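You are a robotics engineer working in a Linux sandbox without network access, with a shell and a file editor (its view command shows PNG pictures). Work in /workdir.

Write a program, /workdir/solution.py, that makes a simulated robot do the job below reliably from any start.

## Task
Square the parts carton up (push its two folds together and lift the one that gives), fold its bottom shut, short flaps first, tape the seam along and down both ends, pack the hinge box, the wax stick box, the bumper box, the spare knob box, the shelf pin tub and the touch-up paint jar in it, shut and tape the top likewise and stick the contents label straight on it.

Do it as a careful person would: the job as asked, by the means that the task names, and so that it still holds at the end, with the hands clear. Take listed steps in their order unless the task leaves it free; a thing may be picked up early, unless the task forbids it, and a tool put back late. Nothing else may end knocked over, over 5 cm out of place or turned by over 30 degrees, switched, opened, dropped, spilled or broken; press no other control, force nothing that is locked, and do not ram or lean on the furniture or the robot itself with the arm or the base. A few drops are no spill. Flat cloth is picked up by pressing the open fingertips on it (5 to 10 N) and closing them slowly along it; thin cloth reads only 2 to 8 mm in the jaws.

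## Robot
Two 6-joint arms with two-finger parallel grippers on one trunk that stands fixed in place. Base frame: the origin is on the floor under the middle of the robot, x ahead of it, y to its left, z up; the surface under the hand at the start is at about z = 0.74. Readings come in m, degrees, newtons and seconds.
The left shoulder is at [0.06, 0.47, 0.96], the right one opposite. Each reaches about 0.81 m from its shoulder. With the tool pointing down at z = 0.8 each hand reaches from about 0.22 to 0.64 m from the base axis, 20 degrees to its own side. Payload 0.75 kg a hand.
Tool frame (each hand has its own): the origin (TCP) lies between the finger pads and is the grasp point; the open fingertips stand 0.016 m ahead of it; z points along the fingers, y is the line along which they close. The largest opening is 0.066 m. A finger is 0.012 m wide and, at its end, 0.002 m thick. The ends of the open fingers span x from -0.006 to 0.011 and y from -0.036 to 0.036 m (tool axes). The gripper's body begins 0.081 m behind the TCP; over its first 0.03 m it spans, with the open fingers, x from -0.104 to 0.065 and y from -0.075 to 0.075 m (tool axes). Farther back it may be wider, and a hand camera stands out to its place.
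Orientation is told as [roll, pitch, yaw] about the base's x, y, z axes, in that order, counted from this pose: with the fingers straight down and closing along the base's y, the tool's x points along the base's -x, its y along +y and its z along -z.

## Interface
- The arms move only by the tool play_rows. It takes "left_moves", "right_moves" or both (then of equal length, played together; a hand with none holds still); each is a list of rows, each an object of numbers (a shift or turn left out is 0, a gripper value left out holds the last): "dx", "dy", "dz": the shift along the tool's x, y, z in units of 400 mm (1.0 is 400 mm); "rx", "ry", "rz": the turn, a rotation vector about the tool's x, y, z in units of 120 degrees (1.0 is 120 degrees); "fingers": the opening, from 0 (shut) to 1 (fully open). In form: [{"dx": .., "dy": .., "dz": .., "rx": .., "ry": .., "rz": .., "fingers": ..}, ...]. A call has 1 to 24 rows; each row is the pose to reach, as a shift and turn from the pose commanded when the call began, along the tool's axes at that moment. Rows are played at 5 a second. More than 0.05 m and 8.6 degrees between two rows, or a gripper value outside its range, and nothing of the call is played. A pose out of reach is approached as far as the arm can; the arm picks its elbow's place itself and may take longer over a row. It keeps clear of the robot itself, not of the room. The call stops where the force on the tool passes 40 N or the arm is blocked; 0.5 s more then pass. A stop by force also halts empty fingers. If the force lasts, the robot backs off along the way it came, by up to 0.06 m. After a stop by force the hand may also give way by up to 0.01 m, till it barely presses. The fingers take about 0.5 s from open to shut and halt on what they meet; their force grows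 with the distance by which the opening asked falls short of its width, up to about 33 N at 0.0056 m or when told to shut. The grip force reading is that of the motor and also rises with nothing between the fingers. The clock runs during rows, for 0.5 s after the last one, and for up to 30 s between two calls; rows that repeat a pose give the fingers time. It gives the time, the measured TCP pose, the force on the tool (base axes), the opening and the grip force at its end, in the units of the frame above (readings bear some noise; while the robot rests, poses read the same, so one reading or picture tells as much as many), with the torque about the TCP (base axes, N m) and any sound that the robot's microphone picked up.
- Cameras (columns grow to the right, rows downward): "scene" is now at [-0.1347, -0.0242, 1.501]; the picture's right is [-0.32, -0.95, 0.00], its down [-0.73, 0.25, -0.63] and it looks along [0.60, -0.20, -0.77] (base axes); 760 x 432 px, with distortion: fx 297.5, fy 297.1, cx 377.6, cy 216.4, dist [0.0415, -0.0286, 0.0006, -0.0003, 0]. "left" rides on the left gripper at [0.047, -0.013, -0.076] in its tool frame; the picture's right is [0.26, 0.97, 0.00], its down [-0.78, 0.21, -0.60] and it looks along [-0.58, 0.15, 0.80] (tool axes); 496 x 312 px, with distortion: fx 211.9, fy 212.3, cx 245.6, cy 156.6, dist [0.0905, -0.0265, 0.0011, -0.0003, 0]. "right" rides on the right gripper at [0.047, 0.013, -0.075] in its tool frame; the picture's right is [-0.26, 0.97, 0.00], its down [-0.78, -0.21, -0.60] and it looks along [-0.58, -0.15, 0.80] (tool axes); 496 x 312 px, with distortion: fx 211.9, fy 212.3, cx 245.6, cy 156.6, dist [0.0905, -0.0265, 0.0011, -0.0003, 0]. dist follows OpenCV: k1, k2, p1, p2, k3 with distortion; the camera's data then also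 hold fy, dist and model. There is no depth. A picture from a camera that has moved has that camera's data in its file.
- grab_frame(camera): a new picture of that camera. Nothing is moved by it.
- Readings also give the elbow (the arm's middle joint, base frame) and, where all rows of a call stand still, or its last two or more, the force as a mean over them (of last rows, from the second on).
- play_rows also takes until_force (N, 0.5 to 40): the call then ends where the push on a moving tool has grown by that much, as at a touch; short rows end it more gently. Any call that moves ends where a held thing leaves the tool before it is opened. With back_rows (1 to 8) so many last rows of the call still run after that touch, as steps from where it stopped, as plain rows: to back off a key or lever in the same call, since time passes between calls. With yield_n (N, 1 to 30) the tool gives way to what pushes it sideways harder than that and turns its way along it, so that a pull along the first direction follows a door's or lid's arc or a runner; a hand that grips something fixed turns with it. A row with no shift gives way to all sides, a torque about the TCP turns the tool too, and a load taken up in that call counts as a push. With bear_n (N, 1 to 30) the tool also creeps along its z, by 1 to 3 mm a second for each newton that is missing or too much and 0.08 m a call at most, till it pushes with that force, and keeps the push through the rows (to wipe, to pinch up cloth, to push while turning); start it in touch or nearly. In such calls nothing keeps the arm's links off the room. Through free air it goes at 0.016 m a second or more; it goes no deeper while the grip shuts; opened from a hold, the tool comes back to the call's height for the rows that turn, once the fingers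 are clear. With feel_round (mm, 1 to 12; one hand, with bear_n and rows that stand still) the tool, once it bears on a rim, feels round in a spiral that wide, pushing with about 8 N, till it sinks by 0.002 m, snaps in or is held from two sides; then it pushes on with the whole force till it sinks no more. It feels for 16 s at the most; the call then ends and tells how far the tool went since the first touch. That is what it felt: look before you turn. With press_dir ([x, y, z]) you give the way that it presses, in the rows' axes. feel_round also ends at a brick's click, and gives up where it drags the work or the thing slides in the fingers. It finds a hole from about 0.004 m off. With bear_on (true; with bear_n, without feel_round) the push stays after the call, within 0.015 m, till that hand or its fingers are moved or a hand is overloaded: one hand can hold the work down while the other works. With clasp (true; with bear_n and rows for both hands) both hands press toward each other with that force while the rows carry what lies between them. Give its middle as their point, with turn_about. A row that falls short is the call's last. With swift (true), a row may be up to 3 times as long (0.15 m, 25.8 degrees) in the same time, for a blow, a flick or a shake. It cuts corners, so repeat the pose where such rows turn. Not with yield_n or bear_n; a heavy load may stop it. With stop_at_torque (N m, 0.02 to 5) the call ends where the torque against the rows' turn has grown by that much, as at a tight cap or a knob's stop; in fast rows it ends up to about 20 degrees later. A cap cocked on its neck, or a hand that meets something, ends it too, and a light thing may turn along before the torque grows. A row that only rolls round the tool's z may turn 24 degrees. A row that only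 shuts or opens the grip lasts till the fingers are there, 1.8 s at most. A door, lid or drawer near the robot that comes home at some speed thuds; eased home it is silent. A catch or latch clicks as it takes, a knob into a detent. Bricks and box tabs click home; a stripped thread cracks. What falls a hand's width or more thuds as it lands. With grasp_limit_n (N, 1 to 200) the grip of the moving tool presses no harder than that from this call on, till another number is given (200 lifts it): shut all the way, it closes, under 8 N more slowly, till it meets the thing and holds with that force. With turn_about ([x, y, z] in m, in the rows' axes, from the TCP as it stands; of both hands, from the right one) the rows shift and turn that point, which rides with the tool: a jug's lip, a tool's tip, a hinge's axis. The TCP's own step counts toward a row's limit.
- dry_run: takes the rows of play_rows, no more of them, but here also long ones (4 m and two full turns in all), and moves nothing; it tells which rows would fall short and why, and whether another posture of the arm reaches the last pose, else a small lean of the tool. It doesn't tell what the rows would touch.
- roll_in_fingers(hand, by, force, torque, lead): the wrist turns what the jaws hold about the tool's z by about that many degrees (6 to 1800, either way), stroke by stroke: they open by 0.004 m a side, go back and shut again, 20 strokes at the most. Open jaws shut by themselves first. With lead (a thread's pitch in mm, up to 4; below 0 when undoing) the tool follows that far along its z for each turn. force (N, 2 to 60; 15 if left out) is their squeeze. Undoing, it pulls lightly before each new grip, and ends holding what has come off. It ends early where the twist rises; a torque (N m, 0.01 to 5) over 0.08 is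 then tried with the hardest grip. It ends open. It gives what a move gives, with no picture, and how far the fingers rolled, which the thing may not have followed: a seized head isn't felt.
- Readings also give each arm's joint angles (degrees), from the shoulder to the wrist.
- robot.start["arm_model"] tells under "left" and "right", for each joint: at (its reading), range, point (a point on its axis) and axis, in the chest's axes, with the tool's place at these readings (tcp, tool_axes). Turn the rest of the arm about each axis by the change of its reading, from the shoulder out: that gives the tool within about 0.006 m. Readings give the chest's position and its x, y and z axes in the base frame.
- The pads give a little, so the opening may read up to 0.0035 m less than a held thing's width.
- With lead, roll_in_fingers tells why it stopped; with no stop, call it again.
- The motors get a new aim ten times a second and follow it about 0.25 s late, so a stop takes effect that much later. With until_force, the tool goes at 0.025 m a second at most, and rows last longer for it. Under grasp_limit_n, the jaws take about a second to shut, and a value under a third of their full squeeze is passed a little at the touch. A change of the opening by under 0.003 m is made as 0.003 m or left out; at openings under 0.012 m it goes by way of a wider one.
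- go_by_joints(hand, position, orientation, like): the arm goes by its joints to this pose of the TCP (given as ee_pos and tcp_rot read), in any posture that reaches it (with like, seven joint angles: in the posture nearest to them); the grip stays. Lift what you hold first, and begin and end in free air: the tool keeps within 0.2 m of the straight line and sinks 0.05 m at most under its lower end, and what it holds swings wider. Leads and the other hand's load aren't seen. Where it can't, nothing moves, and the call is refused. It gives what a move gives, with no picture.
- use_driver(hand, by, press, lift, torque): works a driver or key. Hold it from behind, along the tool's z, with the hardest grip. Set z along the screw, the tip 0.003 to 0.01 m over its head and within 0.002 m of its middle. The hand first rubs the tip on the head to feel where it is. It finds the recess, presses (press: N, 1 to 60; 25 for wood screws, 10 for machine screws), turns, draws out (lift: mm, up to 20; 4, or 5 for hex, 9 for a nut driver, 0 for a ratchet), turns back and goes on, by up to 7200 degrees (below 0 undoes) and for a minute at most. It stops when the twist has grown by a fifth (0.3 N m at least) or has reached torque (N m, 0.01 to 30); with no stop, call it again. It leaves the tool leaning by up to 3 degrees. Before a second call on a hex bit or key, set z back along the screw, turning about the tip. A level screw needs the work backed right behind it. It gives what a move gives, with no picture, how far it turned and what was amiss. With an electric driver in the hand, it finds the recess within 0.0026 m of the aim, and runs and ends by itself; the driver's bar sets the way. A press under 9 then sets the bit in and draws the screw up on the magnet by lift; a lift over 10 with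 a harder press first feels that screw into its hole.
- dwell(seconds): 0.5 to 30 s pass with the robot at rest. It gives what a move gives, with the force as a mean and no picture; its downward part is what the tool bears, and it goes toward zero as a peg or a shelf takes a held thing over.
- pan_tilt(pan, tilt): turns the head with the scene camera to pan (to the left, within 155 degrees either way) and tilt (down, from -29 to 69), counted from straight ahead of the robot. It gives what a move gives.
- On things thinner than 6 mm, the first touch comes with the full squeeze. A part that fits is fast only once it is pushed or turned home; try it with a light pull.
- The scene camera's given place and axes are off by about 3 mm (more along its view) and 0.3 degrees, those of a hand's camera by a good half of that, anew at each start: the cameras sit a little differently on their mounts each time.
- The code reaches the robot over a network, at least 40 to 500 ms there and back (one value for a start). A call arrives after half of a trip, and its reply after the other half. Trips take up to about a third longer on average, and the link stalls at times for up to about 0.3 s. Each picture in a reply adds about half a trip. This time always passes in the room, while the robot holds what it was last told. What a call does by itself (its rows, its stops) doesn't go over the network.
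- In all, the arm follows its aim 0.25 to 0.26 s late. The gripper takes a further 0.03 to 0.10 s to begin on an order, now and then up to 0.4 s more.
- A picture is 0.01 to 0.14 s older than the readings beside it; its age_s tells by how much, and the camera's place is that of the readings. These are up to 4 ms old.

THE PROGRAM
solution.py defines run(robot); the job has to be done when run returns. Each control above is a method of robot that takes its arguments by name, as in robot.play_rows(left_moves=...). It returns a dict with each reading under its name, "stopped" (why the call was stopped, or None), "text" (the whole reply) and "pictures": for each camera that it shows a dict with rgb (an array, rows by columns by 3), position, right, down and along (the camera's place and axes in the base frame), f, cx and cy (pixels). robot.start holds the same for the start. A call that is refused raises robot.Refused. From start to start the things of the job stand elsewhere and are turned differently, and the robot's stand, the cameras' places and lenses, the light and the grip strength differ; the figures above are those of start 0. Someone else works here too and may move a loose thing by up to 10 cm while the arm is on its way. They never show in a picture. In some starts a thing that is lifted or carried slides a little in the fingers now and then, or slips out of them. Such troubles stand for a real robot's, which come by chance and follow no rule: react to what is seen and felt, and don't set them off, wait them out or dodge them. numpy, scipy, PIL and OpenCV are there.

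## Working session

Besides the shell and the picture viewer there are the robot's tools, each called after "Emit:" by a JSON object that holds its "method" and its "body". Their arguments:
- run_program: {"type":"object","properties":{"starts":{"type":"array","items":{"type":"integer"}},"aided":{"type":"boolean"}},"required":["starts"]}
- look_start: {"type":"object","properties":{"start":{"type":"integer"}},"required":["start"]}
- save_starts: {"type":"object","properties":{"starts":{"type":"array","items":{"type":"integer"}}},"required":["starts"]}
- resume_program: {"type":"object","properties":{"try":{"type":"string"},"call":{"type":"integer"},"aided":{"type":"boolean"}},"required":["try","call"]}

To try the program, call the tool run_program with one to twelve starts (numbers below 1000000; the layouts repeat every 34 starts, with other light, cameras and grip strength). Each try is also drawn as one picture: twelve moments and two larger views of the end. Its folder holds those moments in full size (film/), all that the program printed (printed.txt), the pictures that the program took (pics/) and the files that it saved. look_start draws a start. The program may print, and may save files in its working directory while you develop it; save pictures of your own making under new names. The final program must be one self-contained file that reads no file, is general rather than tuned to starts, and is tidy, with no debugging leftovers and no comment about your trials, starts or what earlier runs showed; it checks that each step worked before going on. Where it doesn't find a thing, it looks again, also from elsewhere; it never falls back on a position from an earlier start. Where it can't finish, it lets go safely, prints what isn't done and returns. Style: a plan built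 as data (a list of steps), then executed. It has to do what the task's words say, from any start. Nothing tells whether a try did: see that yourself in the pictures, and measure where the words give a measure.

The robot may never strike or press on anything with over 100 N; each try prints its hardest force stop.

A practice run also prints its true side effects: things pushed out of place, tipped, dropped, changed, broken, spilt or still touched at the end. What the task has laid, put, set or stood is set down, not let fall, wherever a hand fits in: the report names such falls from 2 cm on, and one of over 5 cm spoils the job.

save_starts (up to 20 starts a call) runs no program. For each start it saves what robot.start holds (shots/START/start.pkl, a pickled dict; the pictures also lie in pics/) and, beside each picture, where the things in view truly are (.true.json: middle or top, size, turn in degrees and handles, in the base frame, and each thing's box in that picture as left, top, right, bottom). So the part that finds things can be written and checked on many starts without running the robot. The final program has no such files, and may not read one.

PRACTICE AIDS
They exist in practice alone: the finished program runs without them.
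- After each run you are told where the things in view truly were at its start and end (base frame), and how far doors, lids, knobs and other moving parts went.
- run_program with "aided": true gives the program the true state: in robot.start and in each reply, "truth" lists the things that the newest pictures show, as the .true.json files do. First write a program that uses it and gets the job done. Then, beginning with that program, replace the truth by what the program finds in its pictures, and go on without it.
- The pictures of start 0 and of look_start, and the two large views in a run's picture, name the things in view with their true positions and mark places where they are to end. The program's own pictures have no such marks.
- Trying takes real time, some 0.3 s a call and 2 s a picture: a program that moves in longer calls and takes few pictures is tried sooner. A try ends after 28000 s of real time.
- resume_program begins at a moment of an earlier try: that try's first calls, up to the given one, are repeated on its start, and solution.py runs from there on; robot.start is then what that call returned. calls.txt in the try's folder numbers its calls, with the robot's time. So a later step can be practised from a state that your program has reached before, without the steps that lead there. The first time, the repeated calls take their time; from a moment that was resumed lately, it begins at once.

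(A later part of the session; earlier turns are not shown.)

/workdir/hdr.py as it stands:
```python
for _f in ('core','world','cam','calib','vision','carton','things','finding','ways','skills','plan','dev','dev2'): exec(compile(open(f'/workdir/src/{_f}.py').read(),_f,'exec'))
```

```bash
cd /workdir && sed -n 312,540p src/skills.py
```

```text
                    if np.linalg.norm(self.target(hand)[0] - planned[hand][0][0]) > 0.02:
                        self.make_ready(hand, planned[hand], fingers[hand])
                return thing
        raise Trouble("the carton does not keep its place")

    def squaring_ratings(self, flat):
        tube = lying_tube(flat)
        yield self.clearance(flat.surface()) - 0.005
        yield self.clearance(Carton(flat.at(-0.145), flat.yaw, LYING, shear=-45).surface()) - 0.005
        left, right = squaring_ways(flat)
        yield self.rate(L, left, 0, NOT_CARTON)
        yield self.rate(R, sum(right, []), 1, NOT_CARTON)
        yield self.rate_both(joined(beside((tube.centre, tube.yaw, 90)), clasp(tube.centre, tube.yaw, 90)),
                             CLASP_FINGERS, NOT_CARTON)

    def slide_flat(self):
        """Drag the flat carton to where both hands can work on it."""
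        rating, goal = best_of((Flat(*at) for at in places_round(0.39, -0.305, -90, (-0.048, 0.04, -0.06, 0.11), (0, 6, -6, 12, -12))),
                          self.squaring_ratings, 0.012)
        print('  goal', goal.middle, goal.yaw)  # DEV
        for force in (10, 10, 11, 13, 15):
            flat = self.see_flat()
            there = np.linalg.norm(flat.middle - goal.middle) < 0.008 and abs(flat.yaw - goal.yaw) < 3.5
            if flat.angle > 10 or there and min(self.squaring_ratings(flat)) > min(rating, 0.008) - 0.006:
                return
            way = press_way(self.get_ready(self.see_flat, lambda flat: {R: press_way(flat, goal)}, {R: 1}), goal, force)
            self.trace({R: way[:3]}, step=0.007)
            self.trace({R: way[3:]}, step=0.015, turn=3)
        if min(self.squaring_ratings(self.see_flat())) < -0.006:
            raise Trouble("the flat carton does not slide to its place")

    def square(self):
        """Push the folds together, lift the right one and bend the carton past the square, so that it stays open."""
        def ways(flat):
            left, right = squaring_ways(flat)
            return {L: left, R: sum(right, [])}

        if self.flat.angle > 70:
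            return
        left, (push, lift, over, back) = squaring_ways(self.get_ready(self.see_flat, ways, {L: 0, R: 1}))
        self.trace({L: left[:1], R: push[:1]})
        for hand in HANDS:
            self.settle(hand)
        landed = self.trace({L: left[1:2], R: push[1:2]}, step=0.005)
        self.trace({L: left[2:3], R: push[2:]}, step=0.006); show(self, L); show(self, R); carton(self)
        behind = {hand: (self.target(hand)[0] - self.pose(hand)[0]) @ self.flat.along for hand in HANDS}
        if not landed or self.flat.angle < 10 and behind[L] - behind[R] < 0.006:
            self.trace({L: left[1::-1], R: push[1::-1]}, step=0.012)
            raise Trouble("the hands do not bear on the carton's folds")
        self.lifted = True
        self.trace({R: lift}, step=0.01); show(self, R); carton(self)
        self.trace({L: left[3:]}); carton(self)
        self.trace({R: over}, step=0.015); show(self, R); carton(self)
        self.call("dwell", seconds=2)
        self.trace({R: back}, step=0.015); carton(self)

    def check_square(self):
        flat = self.see_flat()
        if flat.angle <= 70:
            raise Trouble("the carton does not stay open")
        self.note_carton(lying_tube(flat, flat.angle))

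    def carry_ratings(self, K, goal):
        stages = carry_stages(K, goal)
        yield min(0.02, self.clearance(carried_surface(K, stages)) - 0.005) + max(0, 0.02 - self.clearance(K.surface()))
        ways = carry_ways(stages)
        yield min(self.reach(hand, ways[hand]) for hand in HANDS) + 0.005
        yield self.rate_both({hand: way[5:] for hand, way in ways.items()}, CLASP_FINGERS, NOT_CARTON)

    def stands_well(self, ratings):
        K, placed = self.carton, self.placed
        if ratings == self.placed_for and np.linalg.norm(K.centre - placed.centre) < 0.015 and abs(K.yaw - placed.yaw) < 5:
            return True
        return all(rating > 0.005 for rating in ratings(K))

    def see_placed_carton(self):
        K = self.see_carton()
        if not self.stands_well(self.placed_for):
            raise Trouble("the carton is not where it was put")
        return K

    def relocate(self, ratings, places, stance, anyway=False):
        """Bring the carton to the best rated of the places, unless it stands well where it is."""
        K = goal = self.see_carton()
        if anyway or K.stance != stance or not self.stands_well(ratings):
            rating, goal = best_of((Carton(*at, stance, K.flaps if K.stance == stance else (0, 0)) for at in places),
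                                   lambda goal: one_by_one(ratings(goal), self.carry_ratings(K, goal)), 0.014)
            if rating < -0.004:
                raise OutOfReach("there is no place for the carton that both hands can reach")
            print('  goal', goal.centre, goal.yaw)  # DEV
            self.carry(goal)
        self.placed, self.placed_for = goal, ratings

    def carry(self, goal):
        """Clasp the carton between both hands, lift it, turn it about its length and set it down at the goal."""
        K = self.get_ready(self.see_carton, lambda K: carry_ways(carry_stages(K, goal)), CLASP_FINGERS)
        (first, *over, last), force = carry_stages(K, goal), CARRIES[K.stance, goal.stance].force
        self.trace(clasp(*first, gap=0.014))
        for hand in HANDS:
            self.settle(hand)
        self.trace(joined(clasp(*first, gap=0.001), clasp(*first, force=force)), step=0.007); show(self, L); show(self, R); carton(self)
        self.trace(clasp(*over[0], force=force), step=0.015); box_truth(self)
        self.trace(joined(*(clasp(*stage, force=force) for stage in over[1:])), step=0.015, turn=5); show(self, L); show(self, R); box_truth(self)
        self.trace(clasp(last[0] + 0.012 * Z, *last[1:], force=force), step=0.015)
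        self.trace(clasp(last[0] - 0.004 * Z, *last[1:], force=force), step=0.006)
        self.note_carton(goal)
        skew = 0.0
        for _ in range(3 if goal.stance == ON_FLAPS and goal.flaps[0] < 30 else 0):
            if abs(self.see_carton().shear) < 1.2:
                break
            skew = np.clip(skew + self.carton.shear, -8, 8)
            self.trace(clasp(*last, force=force, skew=skew))
        self.trace(joined(clasp(*last, skew=skew), clasp(*last, gap=0.012, skew=skew), beside(last)), step=0.008)
        self.see_carton()


# ---------------------------------------------------------------- shutting and taping

FOLD_TO = {"short": 140, "long": 86}


class Sealer(Erector):
    jammed = gun_home = taped = None

    def closing_ratings(self, K):
        """Among other things the elbow should stay bent: in a stretched arm, the joints' friction reads as a great force."""
        yield self.clearance(K.surface()) - 0.005
        way = sum(tape_ways(K, GUN_GRIP), [])
        yield self.reach(R, way) - 0.005
        yield 0.001 * (min(np.degrees(ik(R, *pose[:2])[2] - ELBOW_LEAN) for pose in way) - 42)
        yield self.rate(L, side_hold_way(K), 0, NOT_CARTON)
        holding = arm_balls(L, ik(L, *side_hold_way(K)[-1][:2]), 0)
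        yield min(gap_between(holding, arm_balls(R, q, 0.022, GUN_HELD)) for q in postures_for(R, way[8:])[0][1][::2]) - 0.003
        held, self.held[R] = self.held[R], GUN_HELD
        rating = min(self.rate(R, part, 0.33, NOT_CARTON + ("gun",)) + spare for part, spare in ((way[:5], 0.016), (way[4:], 0)))
        self.held[R] = held
        yield rating
        yield self.rate(L, hold_way(K), 1, NOT_CARTON)
        for kind, angle in FOLD_TO.items():
            yield self.rate_both(flap_ways(K, kind, -20, angle), SHUT, NOT_CARTON)

    def bring_to_closing_place(self, stance):
        places = places_round(0.378, -0.125, -64, (-0.048, 0.03, -0.06, 0.035), (0, -4, 4, 8, -7))
        self.relocate(self.closing_ratings, places, stance, anyway=stance == ON_FLAPS and self.jammed == "short")

    def lag(self, hand):
        """How far the hand is from where it should be."""
        return float(np.linalg.norm(self.pose(hand)[0] - self.target(hand)[0]))

    def fold(self, kind):
        """Fold a pair of flaps far enough for their creases to set, and let them spring back."""
        if self.carton.flaps[1] > 30:
            return
        top, self.jammed = FOLD_TO[kind], None
        K = self.get_ready(self.see_placed_carton, lambda K: dict(reversed(flap_ways(K, kind, -20, top).items())), SHUT)
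        self.trace({hand: way[:1] for hand, way in flap_ways(K, kind, -20, top).items()})
        for hand in HANDS:
            self.settle(hand)
        for first, last in ((-20, 30), (30, 80), (80, top)):
            went = self.trace(flap_ways(K, kind, first, last), step=0.015); show(self, L); show(self, R); carton(self)
            if not went or last < 90 and max(map(self.lag, HANDS)) > 0.016:
                self.jammed = kind
                self.trace(flap_ways(K, kind, first, -20, 0))
                raise Trouble(f"the {kind} flaps jam")
        self.call("dwell", seconds=12 if kind == "short" else 3); carton(self)
        self.trace(flap_ways(K, kind, top, 55 if kind == "short" else 30, 0), step=0.015)
        self.trace({hand: [raised(self.target(hand), 0.05)] for hand in HANDS})
        self.note_carton(K.with_flaps(84, 0 if kind == "short" else 50))
        self.see_carton()

    def press(self, way, fingers):
        self.make_ready(L, way, fingers)
        self.settle(L)
        self.trace({L: way[1:]}, step=0.012); show(self, L, 'press'); carton(self)

    def lift_off(self, hand):
        p, axes = self.target(hand)
        self.trace({hand: [(p + 0.01 * Z, axes), (p + 0.035 * Z - 0.025 * axes[:, 2], axes)]}, step=0.008)

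    def gun_ways(self, gun, grip=GUN_GRIP):
        """The ways down to the gun and up with it, with the least tilt that the wrist allows."""
        for tilt in range(6, 24, 2):
            down, up = gun_way(gun, grip, tilt), raising_way(gun, grip, tilt)
            try:
                margin, path = postures_for(R, down + up)[0]
            except OutOfReach:
                continue
            if min(margin, *(joint_margin(q - self.arm[R].offset) for q in path)) > 2.5:
                print('  tilt', tilt)  # DEV
                return down, up
        raise OutOfReach("the right hand does not reach the tape gun")

    def take_gun(self):
        self.restore_gun()
        self.rest(R)
        gun = self.get_ready(self.see_gun, lambda gun: {R: sum(self.gun_ways(gun), [])}, {R: 0.7})
        self.settle(R)
        seen, share = fit_gun(gun, [self.look(R)]); check(self, "tape gun", seen, share)
        self.gun = seen if share > 0.5 else gun
        (above, near, at), up = self.gun_ways(self.gun)
        self.go(R, *near)
        self.settle(R)
        self.go(R, *at, step=0.015)
        self.settle(R, 0.003, 1); show(self, R, 'gun')
        width = self.grip(R, 0); print('  gun', width, self.reply['right_grip_force'])
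        if not 0.014 < width < 0.036:
            self.grip(R, 0.7)
            self.go(R, *above)
            raise Trouble("the fingers missed the tape gun's handle")
        del self.things["gun"]
        self.gun_home = self.gun
        self.hold_gun(GUN_GRIP)
        self.trace({R: up[:1]}, step=0.006); show(self, R); self.look(R); true_grip(self, GUN_GRIP)
        self.trace({R: up[1:-1]}, step=0.015); show(self, R); true_grip(self, GUN_GRIP)
        self.trace({R: up[-1:]}, step=0.015); show(self, R); true_grip(self, GUN_GRIP)

    def hold_gun(self, grip):
        self.gun_grip, self.held[R] = grip, in_tool(GUN_BALLS, grip)
        self.arm[R].load = 4.3, (vec(0.11, 0.01, 0) - grip[0]) @ grip[1]
        self.arm[R].point = (ROLLER - grip[0]) @ grip[1]

    def see_gun_in_hand(self, trust=0.3):
        """How the gun sits in the fingers. A small change is trusted only so far, as the pictures hardly tell it."""
        self.check_holding(R, 0.022)
        views = [self.look(R), self.scene(-25)]
        (p, axes), share = fit_grip(GUN_RED, gun_edges, self.gun_grip, self.pose(R), views, (0.012, 0.006, 0.003))
        print('  gun grip', p, turn_of(axes @ GUN_GRIP[1].T).round(1), round(share, 2)); true_grip(self, self.gun_grip)  # DEV
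        if share > 0.3:
            known, seen = (vec(p[0], *self.gun_grip[0][1:]), self.gun_grip[1]), (p, rot(Y, -2.6) @ axes)
```

```bash
cd /workdir && cat src/ways.py src/plan.py; cat /tmp/w/t58.py; cat /tmp/w/j.py
```

```text
# ---------------------------------------------------------------- the hands' ways, given the things' places

L, R = HANDS


def joined(*ways):
    """Ways for both hands, one after the other."""
    return {hand: sum((way[hand] for way in ways), []) for hand in HANDS}


def press_way(flat, goal, force=10):
    """The right hand's open fingertips press on the flat carton and drag it; it follows a turn only while it slides."""
    turn = goal.yaw - flat.yaw
    strokes, way = 1 + 2 * min(4, round(abs(turn) / 4)), []
    for k in range(strokes + 1):
        share, aside = k / strokes, -0.04 * Y * (k % 2 == 1 and k < strokes)
        at = Flat(flat.middle + (goal.middle - flat.middle) * share + aside, flat.yaw + (turn + np.clip(turn, -2.3, 2.3)) * share)
        way.append((*tip(at.at(-0.015, 0, 0.011), aim(at.yaw + 180, 84)), -force * Z))
    return [raised(way[0], 0.07), raised(way[0], 0.012)] + way + [raised(way[-1], 0.004), raised(way[-1], 0.07)]


def squaring_ways(flat):
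    """The left hand's way as a stop at the left fold; the right one's in parts: push, lift, bend over, let back."""
    def stop(along, up, press=0.0):
        return (*tip(flat.at(-0.205, 0.01) + along * u + up * Z, aim(flat.yaw + 15, 48, -90)), -press * Z)

    def poke(angle, push, up=0.0, press=0.0):
        """One fingertip is at the right fold and stays hooked behind it; as that rises, the other one comes down on the upper wall."""
        axes = aim(flat.yaw + 180, np.interp(angle, [40, 75], [45, 80]), np.interp(angle, [40, 85], [28, 45]))
        edge = flat.at(0.035, 0.01, 0.004) + WIDTH * (np.cos(np.radians(angle)) * u + np.sin(np.radians(angle)) * Z)
        push += np.interp(angle, [95, 135], [0, -0.006])
        up += np.interp(angle, [60, 85], [0, -0.005])
        other = axes[:, 1] * np.sign(axes[:, 1] @ (Z - u))
        return (*tip(edge - push * u + up * Z + 0.004 * axes[:, 0] + 0.034 * other, axes), -press * Z)

    u, first = flat.along, flat.angle
    left = [stop(-0.015, 0.04), stop(-0.014, -0.001, 4), stop(0.006, -0.001, 4), stop(-0.04, 0.02), stop(-0.15, 0.2)]
    rising = [(8, 0.012), (14, 0.012), (20, 0.008)] + [(angle, 0.004) for angle in range(30, 71, 10)] + [(78, 0.002, 0, 3)]
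    right = [[poke(first, -0.015, 0.04), poke(first, -0.014, -0.003), poke(first, 0.012 if first < 10 else 0.002, -0.003)],
             [poke(*point) for point in rising if point[0] > first + 3] + [poke(85, 0.001, 0, 10)],
             [poke(angle, 0, 0, np.interp(angle, [100, 130], [10, 6])) for angle in range(95, 136, 10)],
             [poke(angle, 0, up) for angle, up in ((128, 0), (118, 0.002), (108, 0.006), (100, 0.02), (100, 0.055))]]
    return left, right


def lying_tube(flat, angle=85):
    return Carton(flat.at(WIDTH / 2 * (np.cos(np.radians(angle)) - 1)), flat.yaw, LYING, shear=90 - angle)


def flattened(tube):
    return Flat(tube.centre + WIDTH / 2 * (1 - np.sin(np.radians(tube.shear))) * tube.along, tube.yaw, 90 - tube.shear)


Carry = namedtuple("Carry", "roll turn up top force")
CARRIES = {(LYING, ON_FLAPS): Carry(90, -90, 0, 0.94, 12), (ON_FLAPS, ON_FLAPS): Carry(0, 0, 0, 0.91, 12),
           (ON_FLAPS, UPRIGHT): Carry(-35, 180, -0.025, 0.94, 12), (UPRIGHT, UPRIGHT): Carry(180, 0, 0.025, 0.85, 15)}


def carry_stages(K, goal):
    """Where the clasped point goes, as (point, azimuth, roll): from the carton's place, through the air, to the goal."""
    carry = CARRIES[K.stance, goal.stance]
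    start = K.centre + carry.up * K.up
    end = goal.centre + carry.up * np.cos(np.radians(carry.turn)) * Z
    over = [(vec(*(start + (end - start) * k)[:2], carry.top), K.yaw + (goal.yaw - K.yaw) * k, carry.roll + carry.turn * k)
            for k in np.linspace(0, 1, 13)]
    return [(start, *over[0][1:])] + over + [(end, *over[-1][1:])]


def carried_surface(K, stages):
    """Points of the carton all along its way."""
    start, _, first = stages[0]
    own = K.surface() - start
    return np.vstack([p + own @ (rot(Z, az - K.yaw) @ rot(K.along, roll - first)).T for p, az, roll in stages])


def beside(stage):
    return clasp(stage[0] + 0.02 * Z, *stage[1:], 0.035)


def carry_ways(stages):
    return joined(beside(stages[0]), *(clasp(*stage) for stage in stages), beside(stages[-1]))


def clasp(point, az, roll, gap=0.0, force=0.0, skew=0.0):
    """Both hands on the carton's end walls: the left one is a pivot, the right one's two fingertips turn it."""
    u = heading(az)
    up, lean = rot(u, roll) @ Z, np.radians(6 * np.cos(np.radians(roll)))
    z = rot(Z, skew) @ (-np.cos(lean) * u - np.sin(lean) * up)
    left, right = aim(az, 7), frame(z, np.cross(z, up))
    reach = (LENGTH / 2 + BOARD + 0.001 + gap) * u
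    return {L: [(*tip(point - reach + 0.006 * left[:, 0], left), force * u)],
            R: [(*tip(point + reach - 0.002 * right[:, 0], right), -force * u)]}


def flap_ways(K, kind, first, last, effort=1.0):
    """Both hands' shut fingertips push a pair of flaps from one angle to another, against each other."""
    az, ways = K.yaw, {}
    if kind == "short":
        hands = {L: (-1, aim(az - K.shear, 60)), R: (1, aim(az - K.shear + 180, 60))}
        radii, moments, shift = [0.068, 0.05], [0, 0.3, 0.35, 0.12], 0.0
    else:
        hands = {L: (1, aim(az - 28, 42, 90)), R: (-1, aim(az + 91, 55, 180))}
        radii, moments, shift = [0.066, 0.066], [0, 0.4, 0.45, 0.3], -0.055
    for hand, (side, axes) in hands.items():
        hinge, inward = K.hinge(kind, side)
        ways[hand] = []
        for angle in np.linspace(first, last, int(abs(last - first) / 12) + 2):
            radius, moment = np.interp(angle, [60, 110], radii), np.interp(angle, [-3, 15, 45, 90], moments)
            point = on_flap(hinge + shift * K.along, inward, angle, radius, 0.006)
            ways[hand].append((*tip(point, axes), on_flap(0, inward, angle, 0, -effort * moment / radius)))
    return ways


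def hold_way(K):
    """The left hand's open fingertips press one long flap each."""
    axes = aim(K.yaw, 50)
    return [(*tip(K.at(-0.07, 0, up), axes), -force * Z) for up, force in ((0.085, 0), (0.05, 0), (0.03, 3), (0.004, 14))]


def side_hold_way(K):
    """The left hand holds the carton down beside the seam."""
    axes = aim(K.yaw - 45, 27, -90)
    return [(*tip(K.at(-0.068, across, up), axes), -force * Z) for across, up, force in ((0.08, 0.04, 0), (0.06, 0.015, 0), (0.06, 0.004, 12))]


def gun_pose(K, grip, along, up, lean, twist=0.0, push=(0, 0)):
    """The tool pose that puts the roller over the seam; the gun leans forward by lean and pushes along and down."""
    c, s = np.cos(np.radians(lean)), np.sin(np.radians(lean))
    x, y = s * K.along - c * Z, c * K.along + s * Z
    axes = rot(K.along, -twist) @ np.column_stack([x, y, np.cross(x, y)])
    return (*placed(grip, K.at(along, 0, up) - axes @ ROLLER, axes), push[0] * K.along - push[1] * Z)


def tape_ways(K, grip, force=6):
    """The roller's way in parts: to the far wall, up it, over the edge, onto the seam, along it, down the near wall and away."""
    tail, start, end, twist = (0.043, -60, 66, 14) if K.stance == UPRIGHT else (0.06, -66, 70, 0)
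    parts = ([(0.17, -tail + 0.04, start), (0.16, -tail + 0.01, start), (0.14, -tail, start)],
             [(0.133, -tail, start, 0, (-force, 0)), (0.133, -0.008, start, 0, (-force, 0))],
             [(0.145, 0.02, -40), (0.108, 0.025, 0)],
             [(0.108, 0.012, 0, 0, (0, 6)), (0.03, 0.012, 5, 0, (0, 6))],
             [(-0.108, 0.012, 10, 0, (0, 6)), (-0.115, 0.025, 25), (-0.15, 0.015, 56, twist / 3), (-0.148, -0.014, end, twist / 2)],
             [(-0.134, -0.007, end, twist / 2, (5, 0)), (-0.134, -tail - 0.003, end, twist, (5, 0)), (-0.147, -tail, end - 10, twist),
              (-0.153, -0.03, 42, twist / 2), (-0.157, -0.005, 30), (-0.16, 0.03, 20), (-0.16, 0.07, 10)])
    return [[gun_pose(K, grip, *point) for point in part] for part in parts]


def gun_way(gun, grip, tilt):
    """Down to the handle; the tool is tilted sideways a little, which keeps the wrist off its limit."""
    p, axes = gun.handle + gun.axes @ grip[0], gun.axes @ rot(X, -tilt) @ grip[1]
    return [(p - back * axes[:, 2], axes) for back in (0.09, 0.04, 0)]


def raising_way(gun, grip, tilt):
    """Held out level, the gun would sink between the fingers: it is rolled up on its rim, and only then lifted."""
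    rim = gun.handle + gun.axes @ RIM
    way = [(*placed(grip, rim - axes @ RIM, axes), -2.5 * Z) for axes in (gun.axes @ rot(X, -angle) for angle in np.linspace(tilt, 75, 14))]
    return way + [raised(way[-1], 0.06)]


def righting_way(gun, goal, axes):
    """The hand takes the handle from above, carries the gun low to the goal's place and yaw, and rolls it as far as the goal."""
    grip = GUN_GRIP[0] * X + 0.003 * gun.axes[2], gun.axes.T @ axes
    guns = [Gun(gun.handle + (goal.handle - gun.handle) * k, gun.yaw + (goal.yaw - gun.yaw) * k, gun.roll) for k in np.linspace(0, 1, 13)]
    start = gun.roll if gun.roll * goal.roll >= 0 else -gun.roll
    guns += [Gun(goal.handle, goal.yaw, roll) for roll in np.linspace(start, goal.roll, 8)[1:]]
    first, *_, last = poses = [placed(grip, each.handle, each.axes) for each in guns]
    return ([(first[0] - back * axes[:, 2], axes) for back in (0.09, 0.04, 0)], [raised(pose, 0.008) for pose in poses] + [last],
            [(last[0] - back * last[1][:, 2], last[1]) for back in (0.045, 0.08)], guns)


def berth_pose(K, item, grip, along, up, inset=0.0):
    """The item leans toward the carton's middle, so that the gripper fits between the flaps, and stands on its inner edge."""
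    berth = BERTHS[item.name]
    half = np.copysign(item.size[1] / 2, berth.across)
    axes = rot(K.along, 460 * berth.across) @ rot(Z, K.yaw)
    edge = vec(*K.at(along, berth.across * (1 - inset) - half)[:2], TABLE + berth.level + up)
    return placed(grip, edge + half * axes[:, 1], axes)


def packing_way(K, item, grip, inset=0.25):
    """Over the carton, in between the flaps (nearer to the middle by inset), down, along to the berth, down onto it."""
    berth = BERTHS[item.name]
    entry = berth_pose(K, item, grip, berth.first, max(0.014, 0.055 - berth.level), inset)
    return [(vec(*entry[0][:2], 0.985), entry[1]), entry] + [
        berth_pose(K, item, grip, along, up) for along, up in ((berth.first, 0.009), (berth.last, 0.008), (berth.last, -0.001))]


def pinch_axes(yaw, turn):
    return aim(yaw + turn, 14, -90)


def pinching_way(feeder, turn):
    """The left hand takes the label by its free corner and peels it off."""
    p, axes = tip(feeder.middle + feeder.axes @ PINCH - 0.001 * Z, pinch_axes(feeder.yaw, turn))
    return [(p - back * axes[:, 2], axes) for back in (0.075, 0.04, 0)] + [
        (p + feeder.axes @ by, axes) for by in (vec(-0.01, 0, 0.02), vec(-0.03, 0, 0.06), vec(-0.04, 0.02, 0.13))]


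def laying_way(K, turn):
    """The label's far end hangs down and touches first; then the rest is laid on, and the fingers draw back."""
    axes = aim(K.yaw + turn, 8, -90)
    way = [tip(K.at(PINCH[0] + 0.016 * min(1, up / 0.05) ** 2, PINCH[1] + LABEL_ACROSS, up + 0.002), axes)
           for up in (0.1, 0.07, 0.05, 0.04, 0.03, 0.02, 0.008)]
    return way + [(way[-1][0] - back * axes[:, 2] + up * Z, axes) for back, up in ((0.035, 0), (0.085, 0.04))]


def dab_way(K, along):
    """The right hand's open fingertips press the label on."""
    axes = aim(K.yaw + 180, 55)
    return [(*tip(K.at(along, LABEL_ACROSS, up), axes), -force * Z) for up, force in ((0.04, 0), (0.008, 0), (0.002, 10))]


# ---------------------------------------------------------------- the plan

class Job(Labeller):
    def empty_hands(self):
        """Stop pressing, and put down what the hands hold."""
        for hand in HANDS:
            if self.arm[hand].push.any():
                self.lift_off(hand)
        if "gun" not in self.things and self.held[R] is not None:
            self.return_gun()
        for hand, (item, grip) in self.carried.items():
            if item.name not in self.things and item.name not in self.packed and self.held[hand] is not None:
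                self.set_down(hand, item, grip)

    def look_round(self):
        """Find the loose items again."""
        loose = [name for name in self.items if name not in self.packed]
        for name in loose:
            self.note_item(self.items[name])
        if loose:
            self.note_items(self.scene(10), loose)
        if self.gun_home and self.held[R] is None:
            self.see_fallen_gun()

    def look_for_carton(self, before):
        """Find the carton again, as it is thought to be or as it was before."""
        if before is not None:
            view = self.scene()
            fits = [fit for guess in (before, self.carton) for fit in (fit_carton(guess, [view]), find_carton(guess, view))]
            carton, share = max(fits, key=lambda fit: fit[1])
            check(self, "carton", carton, share)  # DEV
            self.note_carton(carton if share > 0.8 else before)

    def attempt(self, action, *arguments):
        try:
            action(self, *arguments)
        except (Trouble, self.robot.Refused) as trouble:
            print("Trouble:", trouble)
            return False
        return True

    def carry_out(self, step):
        """Do a step; after any trouble, clear the hands, look again and start it anew."""
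        before = self.carton
        for _ in range(step.tries):
            if all(self.attempt(*action) for action in step.actions):
                return True
            for action in ((Job.empty_hands,), (Job.rest,), (Job.look_round,), (Job.look_for_carton, before)):
                self.attempt(*action)
        return False


Step = namedtuple("Step", "what actions tries vital", defaults=(4, True))


def closing(end, stance):
    place = Job.bring_to_closing_place, stance
    return [Step(f"fold the {end} shut, short flaps first", [place, (Job.fold, "short"), (Job.fold, "long")]),
            Step(f"tape the {end}", [place, (Job.tape,), (Job.check_tape,)], 5),
            Step("put the tape gun back", [(Job.restore_gun,)], 2, vital=False)]


PLAN = [
    Step("calibrate the arms and cameras", [(Job.calibrate,)], 2),
    Step("find the things", [(Job.survey,)]),
    *(Step("set the items aside", [(Job.clear_one,)], 5) for _ in ITEMS),
    Step("square the carton up", [(Job.slide_flat,), (Job.square,), (Job.check_square,)], 5),
    Step("stand the carton bottom up", [(Job.bring_to_closing_place, ON_FLAPS)]),
    *closing("bottom", ON_FLAPS),
    Step("turn the carton over", [(Job.bring_to_packing_place,)]),
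    *(Step(f"pack the {name}", [(Job.bring_to_packing_place,), (Job.pack, name)], 5) for name in BERTHS),
    *closing("top", UPRIGHT),
    Step("lay the label on", [(Job.take_label,), (Job.lay_label,)]),
    Step("press the label on, straight", [(Job.press_label,)], 2),
]


def run(robot):
    MOUNT.update(NOMINAL)
    job = Job(robot)
    left = []
    for step in PLAN:
        if any(missed.vital for missed in left) or not job.carry_out(step):
            left.append(step)
    job.attempt(Job.rest)
    print("Not done: " + "; ".join(dict.fromkeys(step.what for step in left)) if left else "The carton is packed, taped and labelled.")
exec(open('/tmp/w/j.py').read())
g=kept('089',50,22); K=g.carton
print('feeder',g.feeder.middle,g.feeder.yaw,'K',K.centre,K.yaw)
rows=[]
for at in places_round(0.355, -0.15, -56, (-0.036, 0.03, -0.06, 0.065), (0, -5, 5, -10)):
    G=Carton(*at,UPRIGHT,K.flaps); r=list(g.label_ratings(G)); rows.append((min(r),at,r,G))
rows.sort(key=lambda r:-r[0])
for m,at,r,G in rows[:6]:
    print(at,np.round(r,4),np.round(list(g.carry_ratings(K,G)),4))
    skip=NOT_CARTON+('label',)
    for turn in LABEL_TURNS: print('    ',turn,round(g.rate(L,laying_way(G,turn),0,skip),4),round(g.rate(L,pinching_way(g.feeder,turn),.35,skip,G.blocks()),4),round(g.rate(L,pinching_way(g.feeder,turn),.35,skip),4),round(g.reach(L,pinching_way(g.feeder,turn)),4),round(g.reach(L,laying_way(G,turn)),4))
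    if m<rows[1][0]: break
"""offline job from a kept state: exec, then g=load(start,time)"""
import os,sys
src=open('/workdir/mock.py').read().split("os.makedirs('/tmp/mock'")[0]; exec(src)
os.makedirs('/tmp/mock',exist_ok=True);os.chdir('/tmp/mock')
exec(open('/workdir/hdr.py').read()); import builtins; dprint=print; print=builtins.print
def load(n,t):
    os.environ['START']=str(n); return job(Mock(n,str(t)))
def kept(run,n,step):
    return load(n,[l for l in open('/workdir/cache/index.txt') if l.startswith(f'{run}_start{n} ') and l.split()[7]==str(step)][-1].split()[4])
```

```bash
cd /workdir && cat src/world.py; sed -n 285,316p src/skills.py
```

```text
# ---------------------------------------------------------------- what the arms must keep clear of

def block(centre, size, R=np.eye(3)):
    return np.asarray(centre, float), R, np.asarray(size, float) / 2


def stacked(blocks):
    return tuple(np.array(part) for part in zip(*blocks))


def distances(points, stack):
    """Distance from each point to the nearest of the stacked blocks."""
    centre, R, half = stack
    beyond = np.abs((points[None] - centre[:, None]) @ R) - half[:, None]
    return (np.sqrt((np.maximum(beyond, 0) ** 2).sum(2)) + np.minimum(beyond.max(2), 0)).min(0)


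def gap_to(balls, stack):
    return float((distances(balls[0], stack) - balls[1]).min())


FINGER_BALLS = 16


@lru_cache(256)
def gripper_balls(hand, opening):
    """The gripper as balls (x, y, z, radius) in the tool frame, the fingers' first."""
    finger = [(0.002, 0.0, 0.011, 0.004), (0.002, 0.0, 0.0, 0.006), (0.001, 0.002, -0.015, 0.008), (0.0, 0.004, -0.032, 0.011),
              (-0.006, 0.008, -0.05, 0.013), (0.006, 0.008, -0.05, 0.013), (-0.012, 0.01, -0.068, 0.014), (0.012, 0.01, -0.068, 0.014)]
    balls = [(x, side * (opening / 2 + y), z, r) for x, y, z, r in finger for side in (1, -1)]
    balls += [(x, y, z, 0.008) for x in (-0.025, 0.0, 0.025) for y in np.linspace(-0.067, 0.067, 8) for z in (-0.089, -0.105)]
    balls += [(0.047, -0.013 if hand == "left" else 0.013, -0.088, 0.018), (-0.08, 0.0, -0.105, 0.027), (-0.05, 0.0, -0.13, 0.018),
              (0.0, 0.0, -0.135, 0.036), (0.0, 0.0, -0.17, 0.036)]
    return np.array(balls)


def arm_balls(hand, q, opening, held=None, mounts=MOUNT):
    """Centres and radii of balls that fill the arm and what it holds (balls in the tool frame)."""
    points, _, (p, R) = chain(hand, q, mounts)
    tool = gripper_balls(hand, round(opening, 3))
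    if held is not None:
        tool = np.vstack([tool, held])
    fore = points[3] + np.linspace(0, 1, 8)[:, None] * (points[2] - points[3])
    upper = points[2] + np.linspace(0.2, 0.8, 4)[:, None] * (points[1] - points[2])
    return (np.vstack([p + tool[:, :3] @ R.T, fore, upper]),
            np.r_[tool[:, 3], 0.036, 0.036, 0.036, 0.034, 0.034, 0.04, 0.05, 0.055, [0.045] * 4])


def gap_between(a, b):
    return float((cdist(a[0], b[0]) - a[1][:, None] - b[1]).min())


CAMERA_PLACE = {"left": vec(0.047, -0.013, -0.076), "right": vec(0.047, 0.013, -0.076)}
CAMERA_AXIS = {"left": vec(-0.4, 0.1, 0.91), "right": vec(-0.4, -0.1, 0.91)}
ROBOT_BLOCKS = [block((-0.12, 0, 0.72), (0.6, 1.2, 0.2)), block((-0.17, 0, 1.25), (0.14, 0.14, 0.9)),
                block((0.04, 0.47, 0.85), (0.2, 0.18, 0.1)), block((0.04, -0.47, 0.85), (0.2, 0.18, 0.1))]


ROBOT_STACK = stacked(ROBOT_BLOCKS)


def shortest_way(nodes, free):
    """The cheapest chain of joint vectors from nodes[0] to nodes[1] such that free(a, b) holds for each leg, or None."""
    nodes = np.array(nodes)
    weighted = nodes * [1.6, 1.8, 1.3, 0.6, 0.7, 0.4]
    cost = cdist(weighted, weighted) + 0.12 + 0.8 * (np.outer(nodes[:, 4], nodes[:, 4]) < 0)
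    checked = set()
    for _ in range(600):
        length, before = dijkstra(cost, indices=1, return_predecessors=True)
        if np.isinf(length[0]):
            break
        way = [0]
        while way[-1] != 1:
            way.append(before[way[-1]])
        for a, b in zip(way, way[1:]):
            if (a, b) not in checked and not free(nodes[a], nodes[b]):
                cost[a, b] = cost[b, a] = np.inf
                break
            checked.add((a, b))
        else:
            return list(nodes[way])
    return None


def way_points(hand, start, goal, rng, count):
    """Postures worth passing: above and behind both ends, and others raised between them."""
    found = []
    for q in (start, goal):
        p, R = fk(hand, q)
        for shift in (0.05 * Z, 0.11 * Z, 0.2 * Z, -0.05 * R[:, 2], 0.06 * Z - 0.06 * R[:, 2], 0.13 * Z - 0.1 * R[:, 2]):
            try:
                found.append(ik(hand, p + shift, R, near=q))
            except OutOfReach:
                pass
        found += [q + [0, -0.2, 0, 0, 0, 0], q + [0, -0.45, 0.2, 0, 0, 0]]
    found += [start + (goal - start) * k + [0, -up, up / 3, 0, 0, 0] for k in (0.3, 0.5, 0.7) for up in (0.2, 0.45)]
    found += [start + (goal - start) * rng.random() + rng.normal(0, 1, 6) * [0.3, 0.25, 0.3, 0.4, 0.4, 0.5] + [0, -0.25, 0, 0, 0, 0]
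              for _ in range(count)]
    return [q for q in found if joint_margin(q) > 6]


def best_of(options, ratings, enough):
    """The option with the best least rating; ratings(option) yields them. The search is content with less as it goes on."""
    best = -0.5, None
    for count, option in enumerate(options):
        least = np.inf
        for rating in ratings(option):
            least = min(least, rating)
            if least <= best[0]:
                break
        else:
            best = least, option
        if best[0] >= enough * 0.997 ** count:
            break
    if count > 6 or not isinstance(option, int): print('  best', round(best[0], 4), count)  # DEV
    return best


def places_round(x, y, yaw, reach, turns):
    """Places and yaws near these, the nearest first."""
    options = [(dx, dy, turn) for dx in np.arange(reach[0], reach[1], 0.012) for dy in np.arange(reach[2], reach[3], 0.015) for turn in turns]
    return [(vec(x + dx, y + dy, TABLE), yaw + turn) for dx, dy, turn in sorted(options, key=lambda o: np.linalg.norm(o * vec(1, 1, 0.003)))]


class Planner(Rig):
    """A rig that knows what stands around it."""

    def __init__(self, robot):
        super().__init__(robot)
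        self.things = {"robot": ROBOT_BLOCKS, "bench": [block((0.8, 0, TABLE - 0.05), (1.2, 3.0, 0.1))]}
        self.rng = np.random.default_rng(0)

    def balls(self, hand, q=None, opening=None, as_read=False):
        arm = self.arm[hand]
        q, opening = arm.goal if q is None else q, arm.opening if opening is None else opening
        return arm_balls(hand, q - as_read * arm.offset, opening, self.held[hand], NOMINAL if as_read else MOUNT)

    def look(self, camera):
        view = self.picture(camera)
        balls = [arm_balls(hand, arm.q, arm.opening) for hand, arm in self.arm.items()]
        return Sight(view, [np.concatenate(parts) for parts in zip(*balls)])

    def blocks(self, skip=()):
        return [b for name, group in self.things.items() if name not in skip for b in group]

    def gauge(self, hand, opening=None, skip=(), other=True, more=()):
        """A function of the joint angles: the least distance from the arm to the things and to the other arm.

        The robot guards its own body by the joints' readings, so that is checked for the readings as well."""
        stack = stacked(self.blocks(skip) + list(more))
        mate_true, mate_read = self.balls(OTHER[hand]), self.balls(OTHER[hand], as_read=True)

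        def room(q):
            true, read = self.balls(hand, q, opening), self.balls(hand, q, opening, True)
            least = min(gap_to(true, stack), gap_to(read, ROBOT_STACK))
            least = min(least, (true[0][FINGER_BALLS:, 2] - true[1][FINGER_BALLS:]).min() - TABLE)
            return min(least, gap_between(true, mate_true) - 0.005, gap_between(read, mate_read)) if other else least

        return room

    def rate(self, hand, way, fingers, skip=(), more=()):
        """How much room there is along a way, a degree to a joint's limit counting as 1.5 mm."""
        try:
            margin, path = postures_for(hand, way)[0]
        except OutOfReach:
            return -1.0
        room = self.gauge(hand, fingers * FULL_OPENING, skip, False, more)
        return min(0.0015 * margin, *map(room, path[::-2] + path[:1]))

    @staticmethod
    def reach(hand, way):
        """Like rate, for the joints alone."""
        try:
            return 0.0015 * postures_for(hand, way)[0][0]
        except OutOfReach:
            return -1.0

    def rate_both(self, ways, fingers, skip=()):
        """Like rate, for both hands moving in step."""
        least = min(self.rate(hand, ways[hand], fingers[hand], skip) for hand in HANDS)
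        for poses in zip(*(ways[hand] for hand in HANDS)) if least > 0 else ():
            for as_read in (False, True):
                least = min(least, 0.004 + gap_between(*(self.balls(hand, ik(hand, *pose[:2]), fingers[hand] * FULL_OPENING, as_read)
                                                         for hand, pose in zip(HANDS, poses))))
        return least

    def clearance(self, points, skip=()):
        return float(distances(points, stacked(self.blocks(("bench", "carton") + skip))).min())

    def transfer(self, hand, q, fingers=None):
        """Bring the arm to joint angles q through free air."""
        arm = self.arm[hand]
        if fingers is not None and fingers * FULL_OPENING < arm.opening - 0.003:
            self.grip(hand, fingers, 2)
        room = self.gauge(hand, arm.opening if fingers is None else fingers * FULL_OPENING)
        for count in (0, 30, 80, 80):
            ends = [(self.balls(hand, s)[0], min(room(s), 0.03) - 0.003) for s in (arm.goal, q)]

            def fits(s):
                centres = self.balls(hand, s)[0]
                return room(s) >= min([0.03] + [least + 0.15 * np.abs(centres - end).max() for end, least in ends])

            def free(a, b):
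                n = int(np.abs(self.balls(hand, a)[0] - self.balls(hand, b)[0]).max() / 0.015 + np.abs(a - b).max() / 0.2) + 2
                return all(fits(a + (b - a) * k / n) for k in sorted(range(1, n), key=lambda k: -(k & -k)))

            way = shortest_way([arm.goal, q] + list(filter(fits, way_points(hand, arm.goal, q, self.rng, count))), free)
            if way and all(self.leg(hand, b, fingers) for b in way[1:]):
                return
        raise Trouble(f"the {hand} arm finds no free way")

    def leg(self, hand, q, fingers):
        """Go straight by the joints; where the wrist is nearly straight, rows cannot tell the joints' way."""
        path = self.swing_path(hand, q)
        bent = [abs(s[4]) > 0.2 for s in [self.arm[hand].goal] + path]
        first = 0
        while first < len(path):
            last = first + 1
            if bent[first] and bent[last]:
                while last < len(path) and bent[last + 1]:
                    last += 1
                went = self.follow({hand: path[first:last]}, {hand: fingers})
            else:
                while last < len(path) and not bent[last] and (last < first + 6 or abs(path[last - 1][4]) < 0.12):
                    last += 1
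                went = self.by_joints(hand, path[last - 1])
                if went is None:
                    went = self.follow({hand: path[first:last]}, {hand: fingers})
            if not went or np.abs(self.arm[hand].q - self.arm[hand].goal).max() > 0.3:
                self.arm[hand].goal = self.arm[hand].q
                return False
            first = last
        if fingers is not None and abs(fingers * FULL_OPENING - self.arm[hand].opening) > 0.004:
            self.grip(hand, fingers, 2)
        return True

    def make_ready(self, hand, poses, fingers=None):
        """Go to the first of the poses, in the wrist posture that can follow them all."""
        now = self.arm[hand].goal
        _, path = max(postures_for(hand, poses), key=lambda f: min(f[0], 10) - np.abs(f[1][0] - now).sum())
        self.transfer(hand, path[0], fingers)

    def view_from(self, hand, eye, point):
        """Take a picture of a point with a hand's camera from about the place `eye`."""
        now, room, options = self.arm[hand].goal, self.gauge(hand, FULL_OPENING), []
        along = unit(point - eye)
        for spin in range(0, 360, 20):
            R = rot(along, spin) @ frame(along, np.cross(Z + 0.01 * X, along)) @ frame(CAMERA_AXIS[hand], Y).T
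            try:
                first = ik(hand, eye - R @ CAMERA_PLACE[hand], R)
            except OutOfReach:
                continue
            options += [(np.abs(q - now).sum(), q) for q in (first, other_wrist(first))
                        if joint_margin(q) > 8 and room(q) > 0.025]
        if not options:
            raise OutOfReach(f"the {hand} camera cannot look from {np.round(eye, 2)}")
        self.transfer(hand, min(options, key=lambda option: option[0])[1], 1)
        self.call("dwell", seconds=0.5)
        return self.look(hand)
        self.carton, self.things["carton"] = carton, carton.blocks()
        return carton

    def see_carton(self):
        for pan, least in ((-10, 0.8), (-10, 0.8), (5, 0.78), (-25, 0.76)):
            view = self.scene(pan)
            carton, share = fit_carton(self.carton, [view])
            if share < 0.85:
                other, its_share = find_carton(self.carton, view)
                if its_share > share + 0.1 * (np.linalg.norm(other.centre - carton.centre) > 0.02):
                    carton, share = other, its_share
            check(self, "carton", carton, share)  # DEV
            if share > least:
                return self.note_carton(carton)
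            self.rest()
        raise Trouble(f"cannot find the carton {self.carton.stance}")

    def get_ready(self, see, ways, fingers):
        """Bring the hands to the first poses of ways(thing), and again if the thing has been moved meanwhile."""
        thing = see()
        for _ in range(4):
            planned = ways(thing)
            for hand in planned:
                self.make_ready(hand, planned[hand], fingers[hand])
            thing = see()
            if all(np.linalg.norm(ways(thing)[hand][0][0] - planned[hand][0][0]) < 0.012 for hand in planned):
                for hand in planned:
                    if np.linalg.norm(self.target(hand)[0] - planned[hand][0][0]) > 0.02:
                        self.make_ready(hand, planned[hand], fingers[hand])
                return thing
        raise Trouble("the carton does not keep its place")
```

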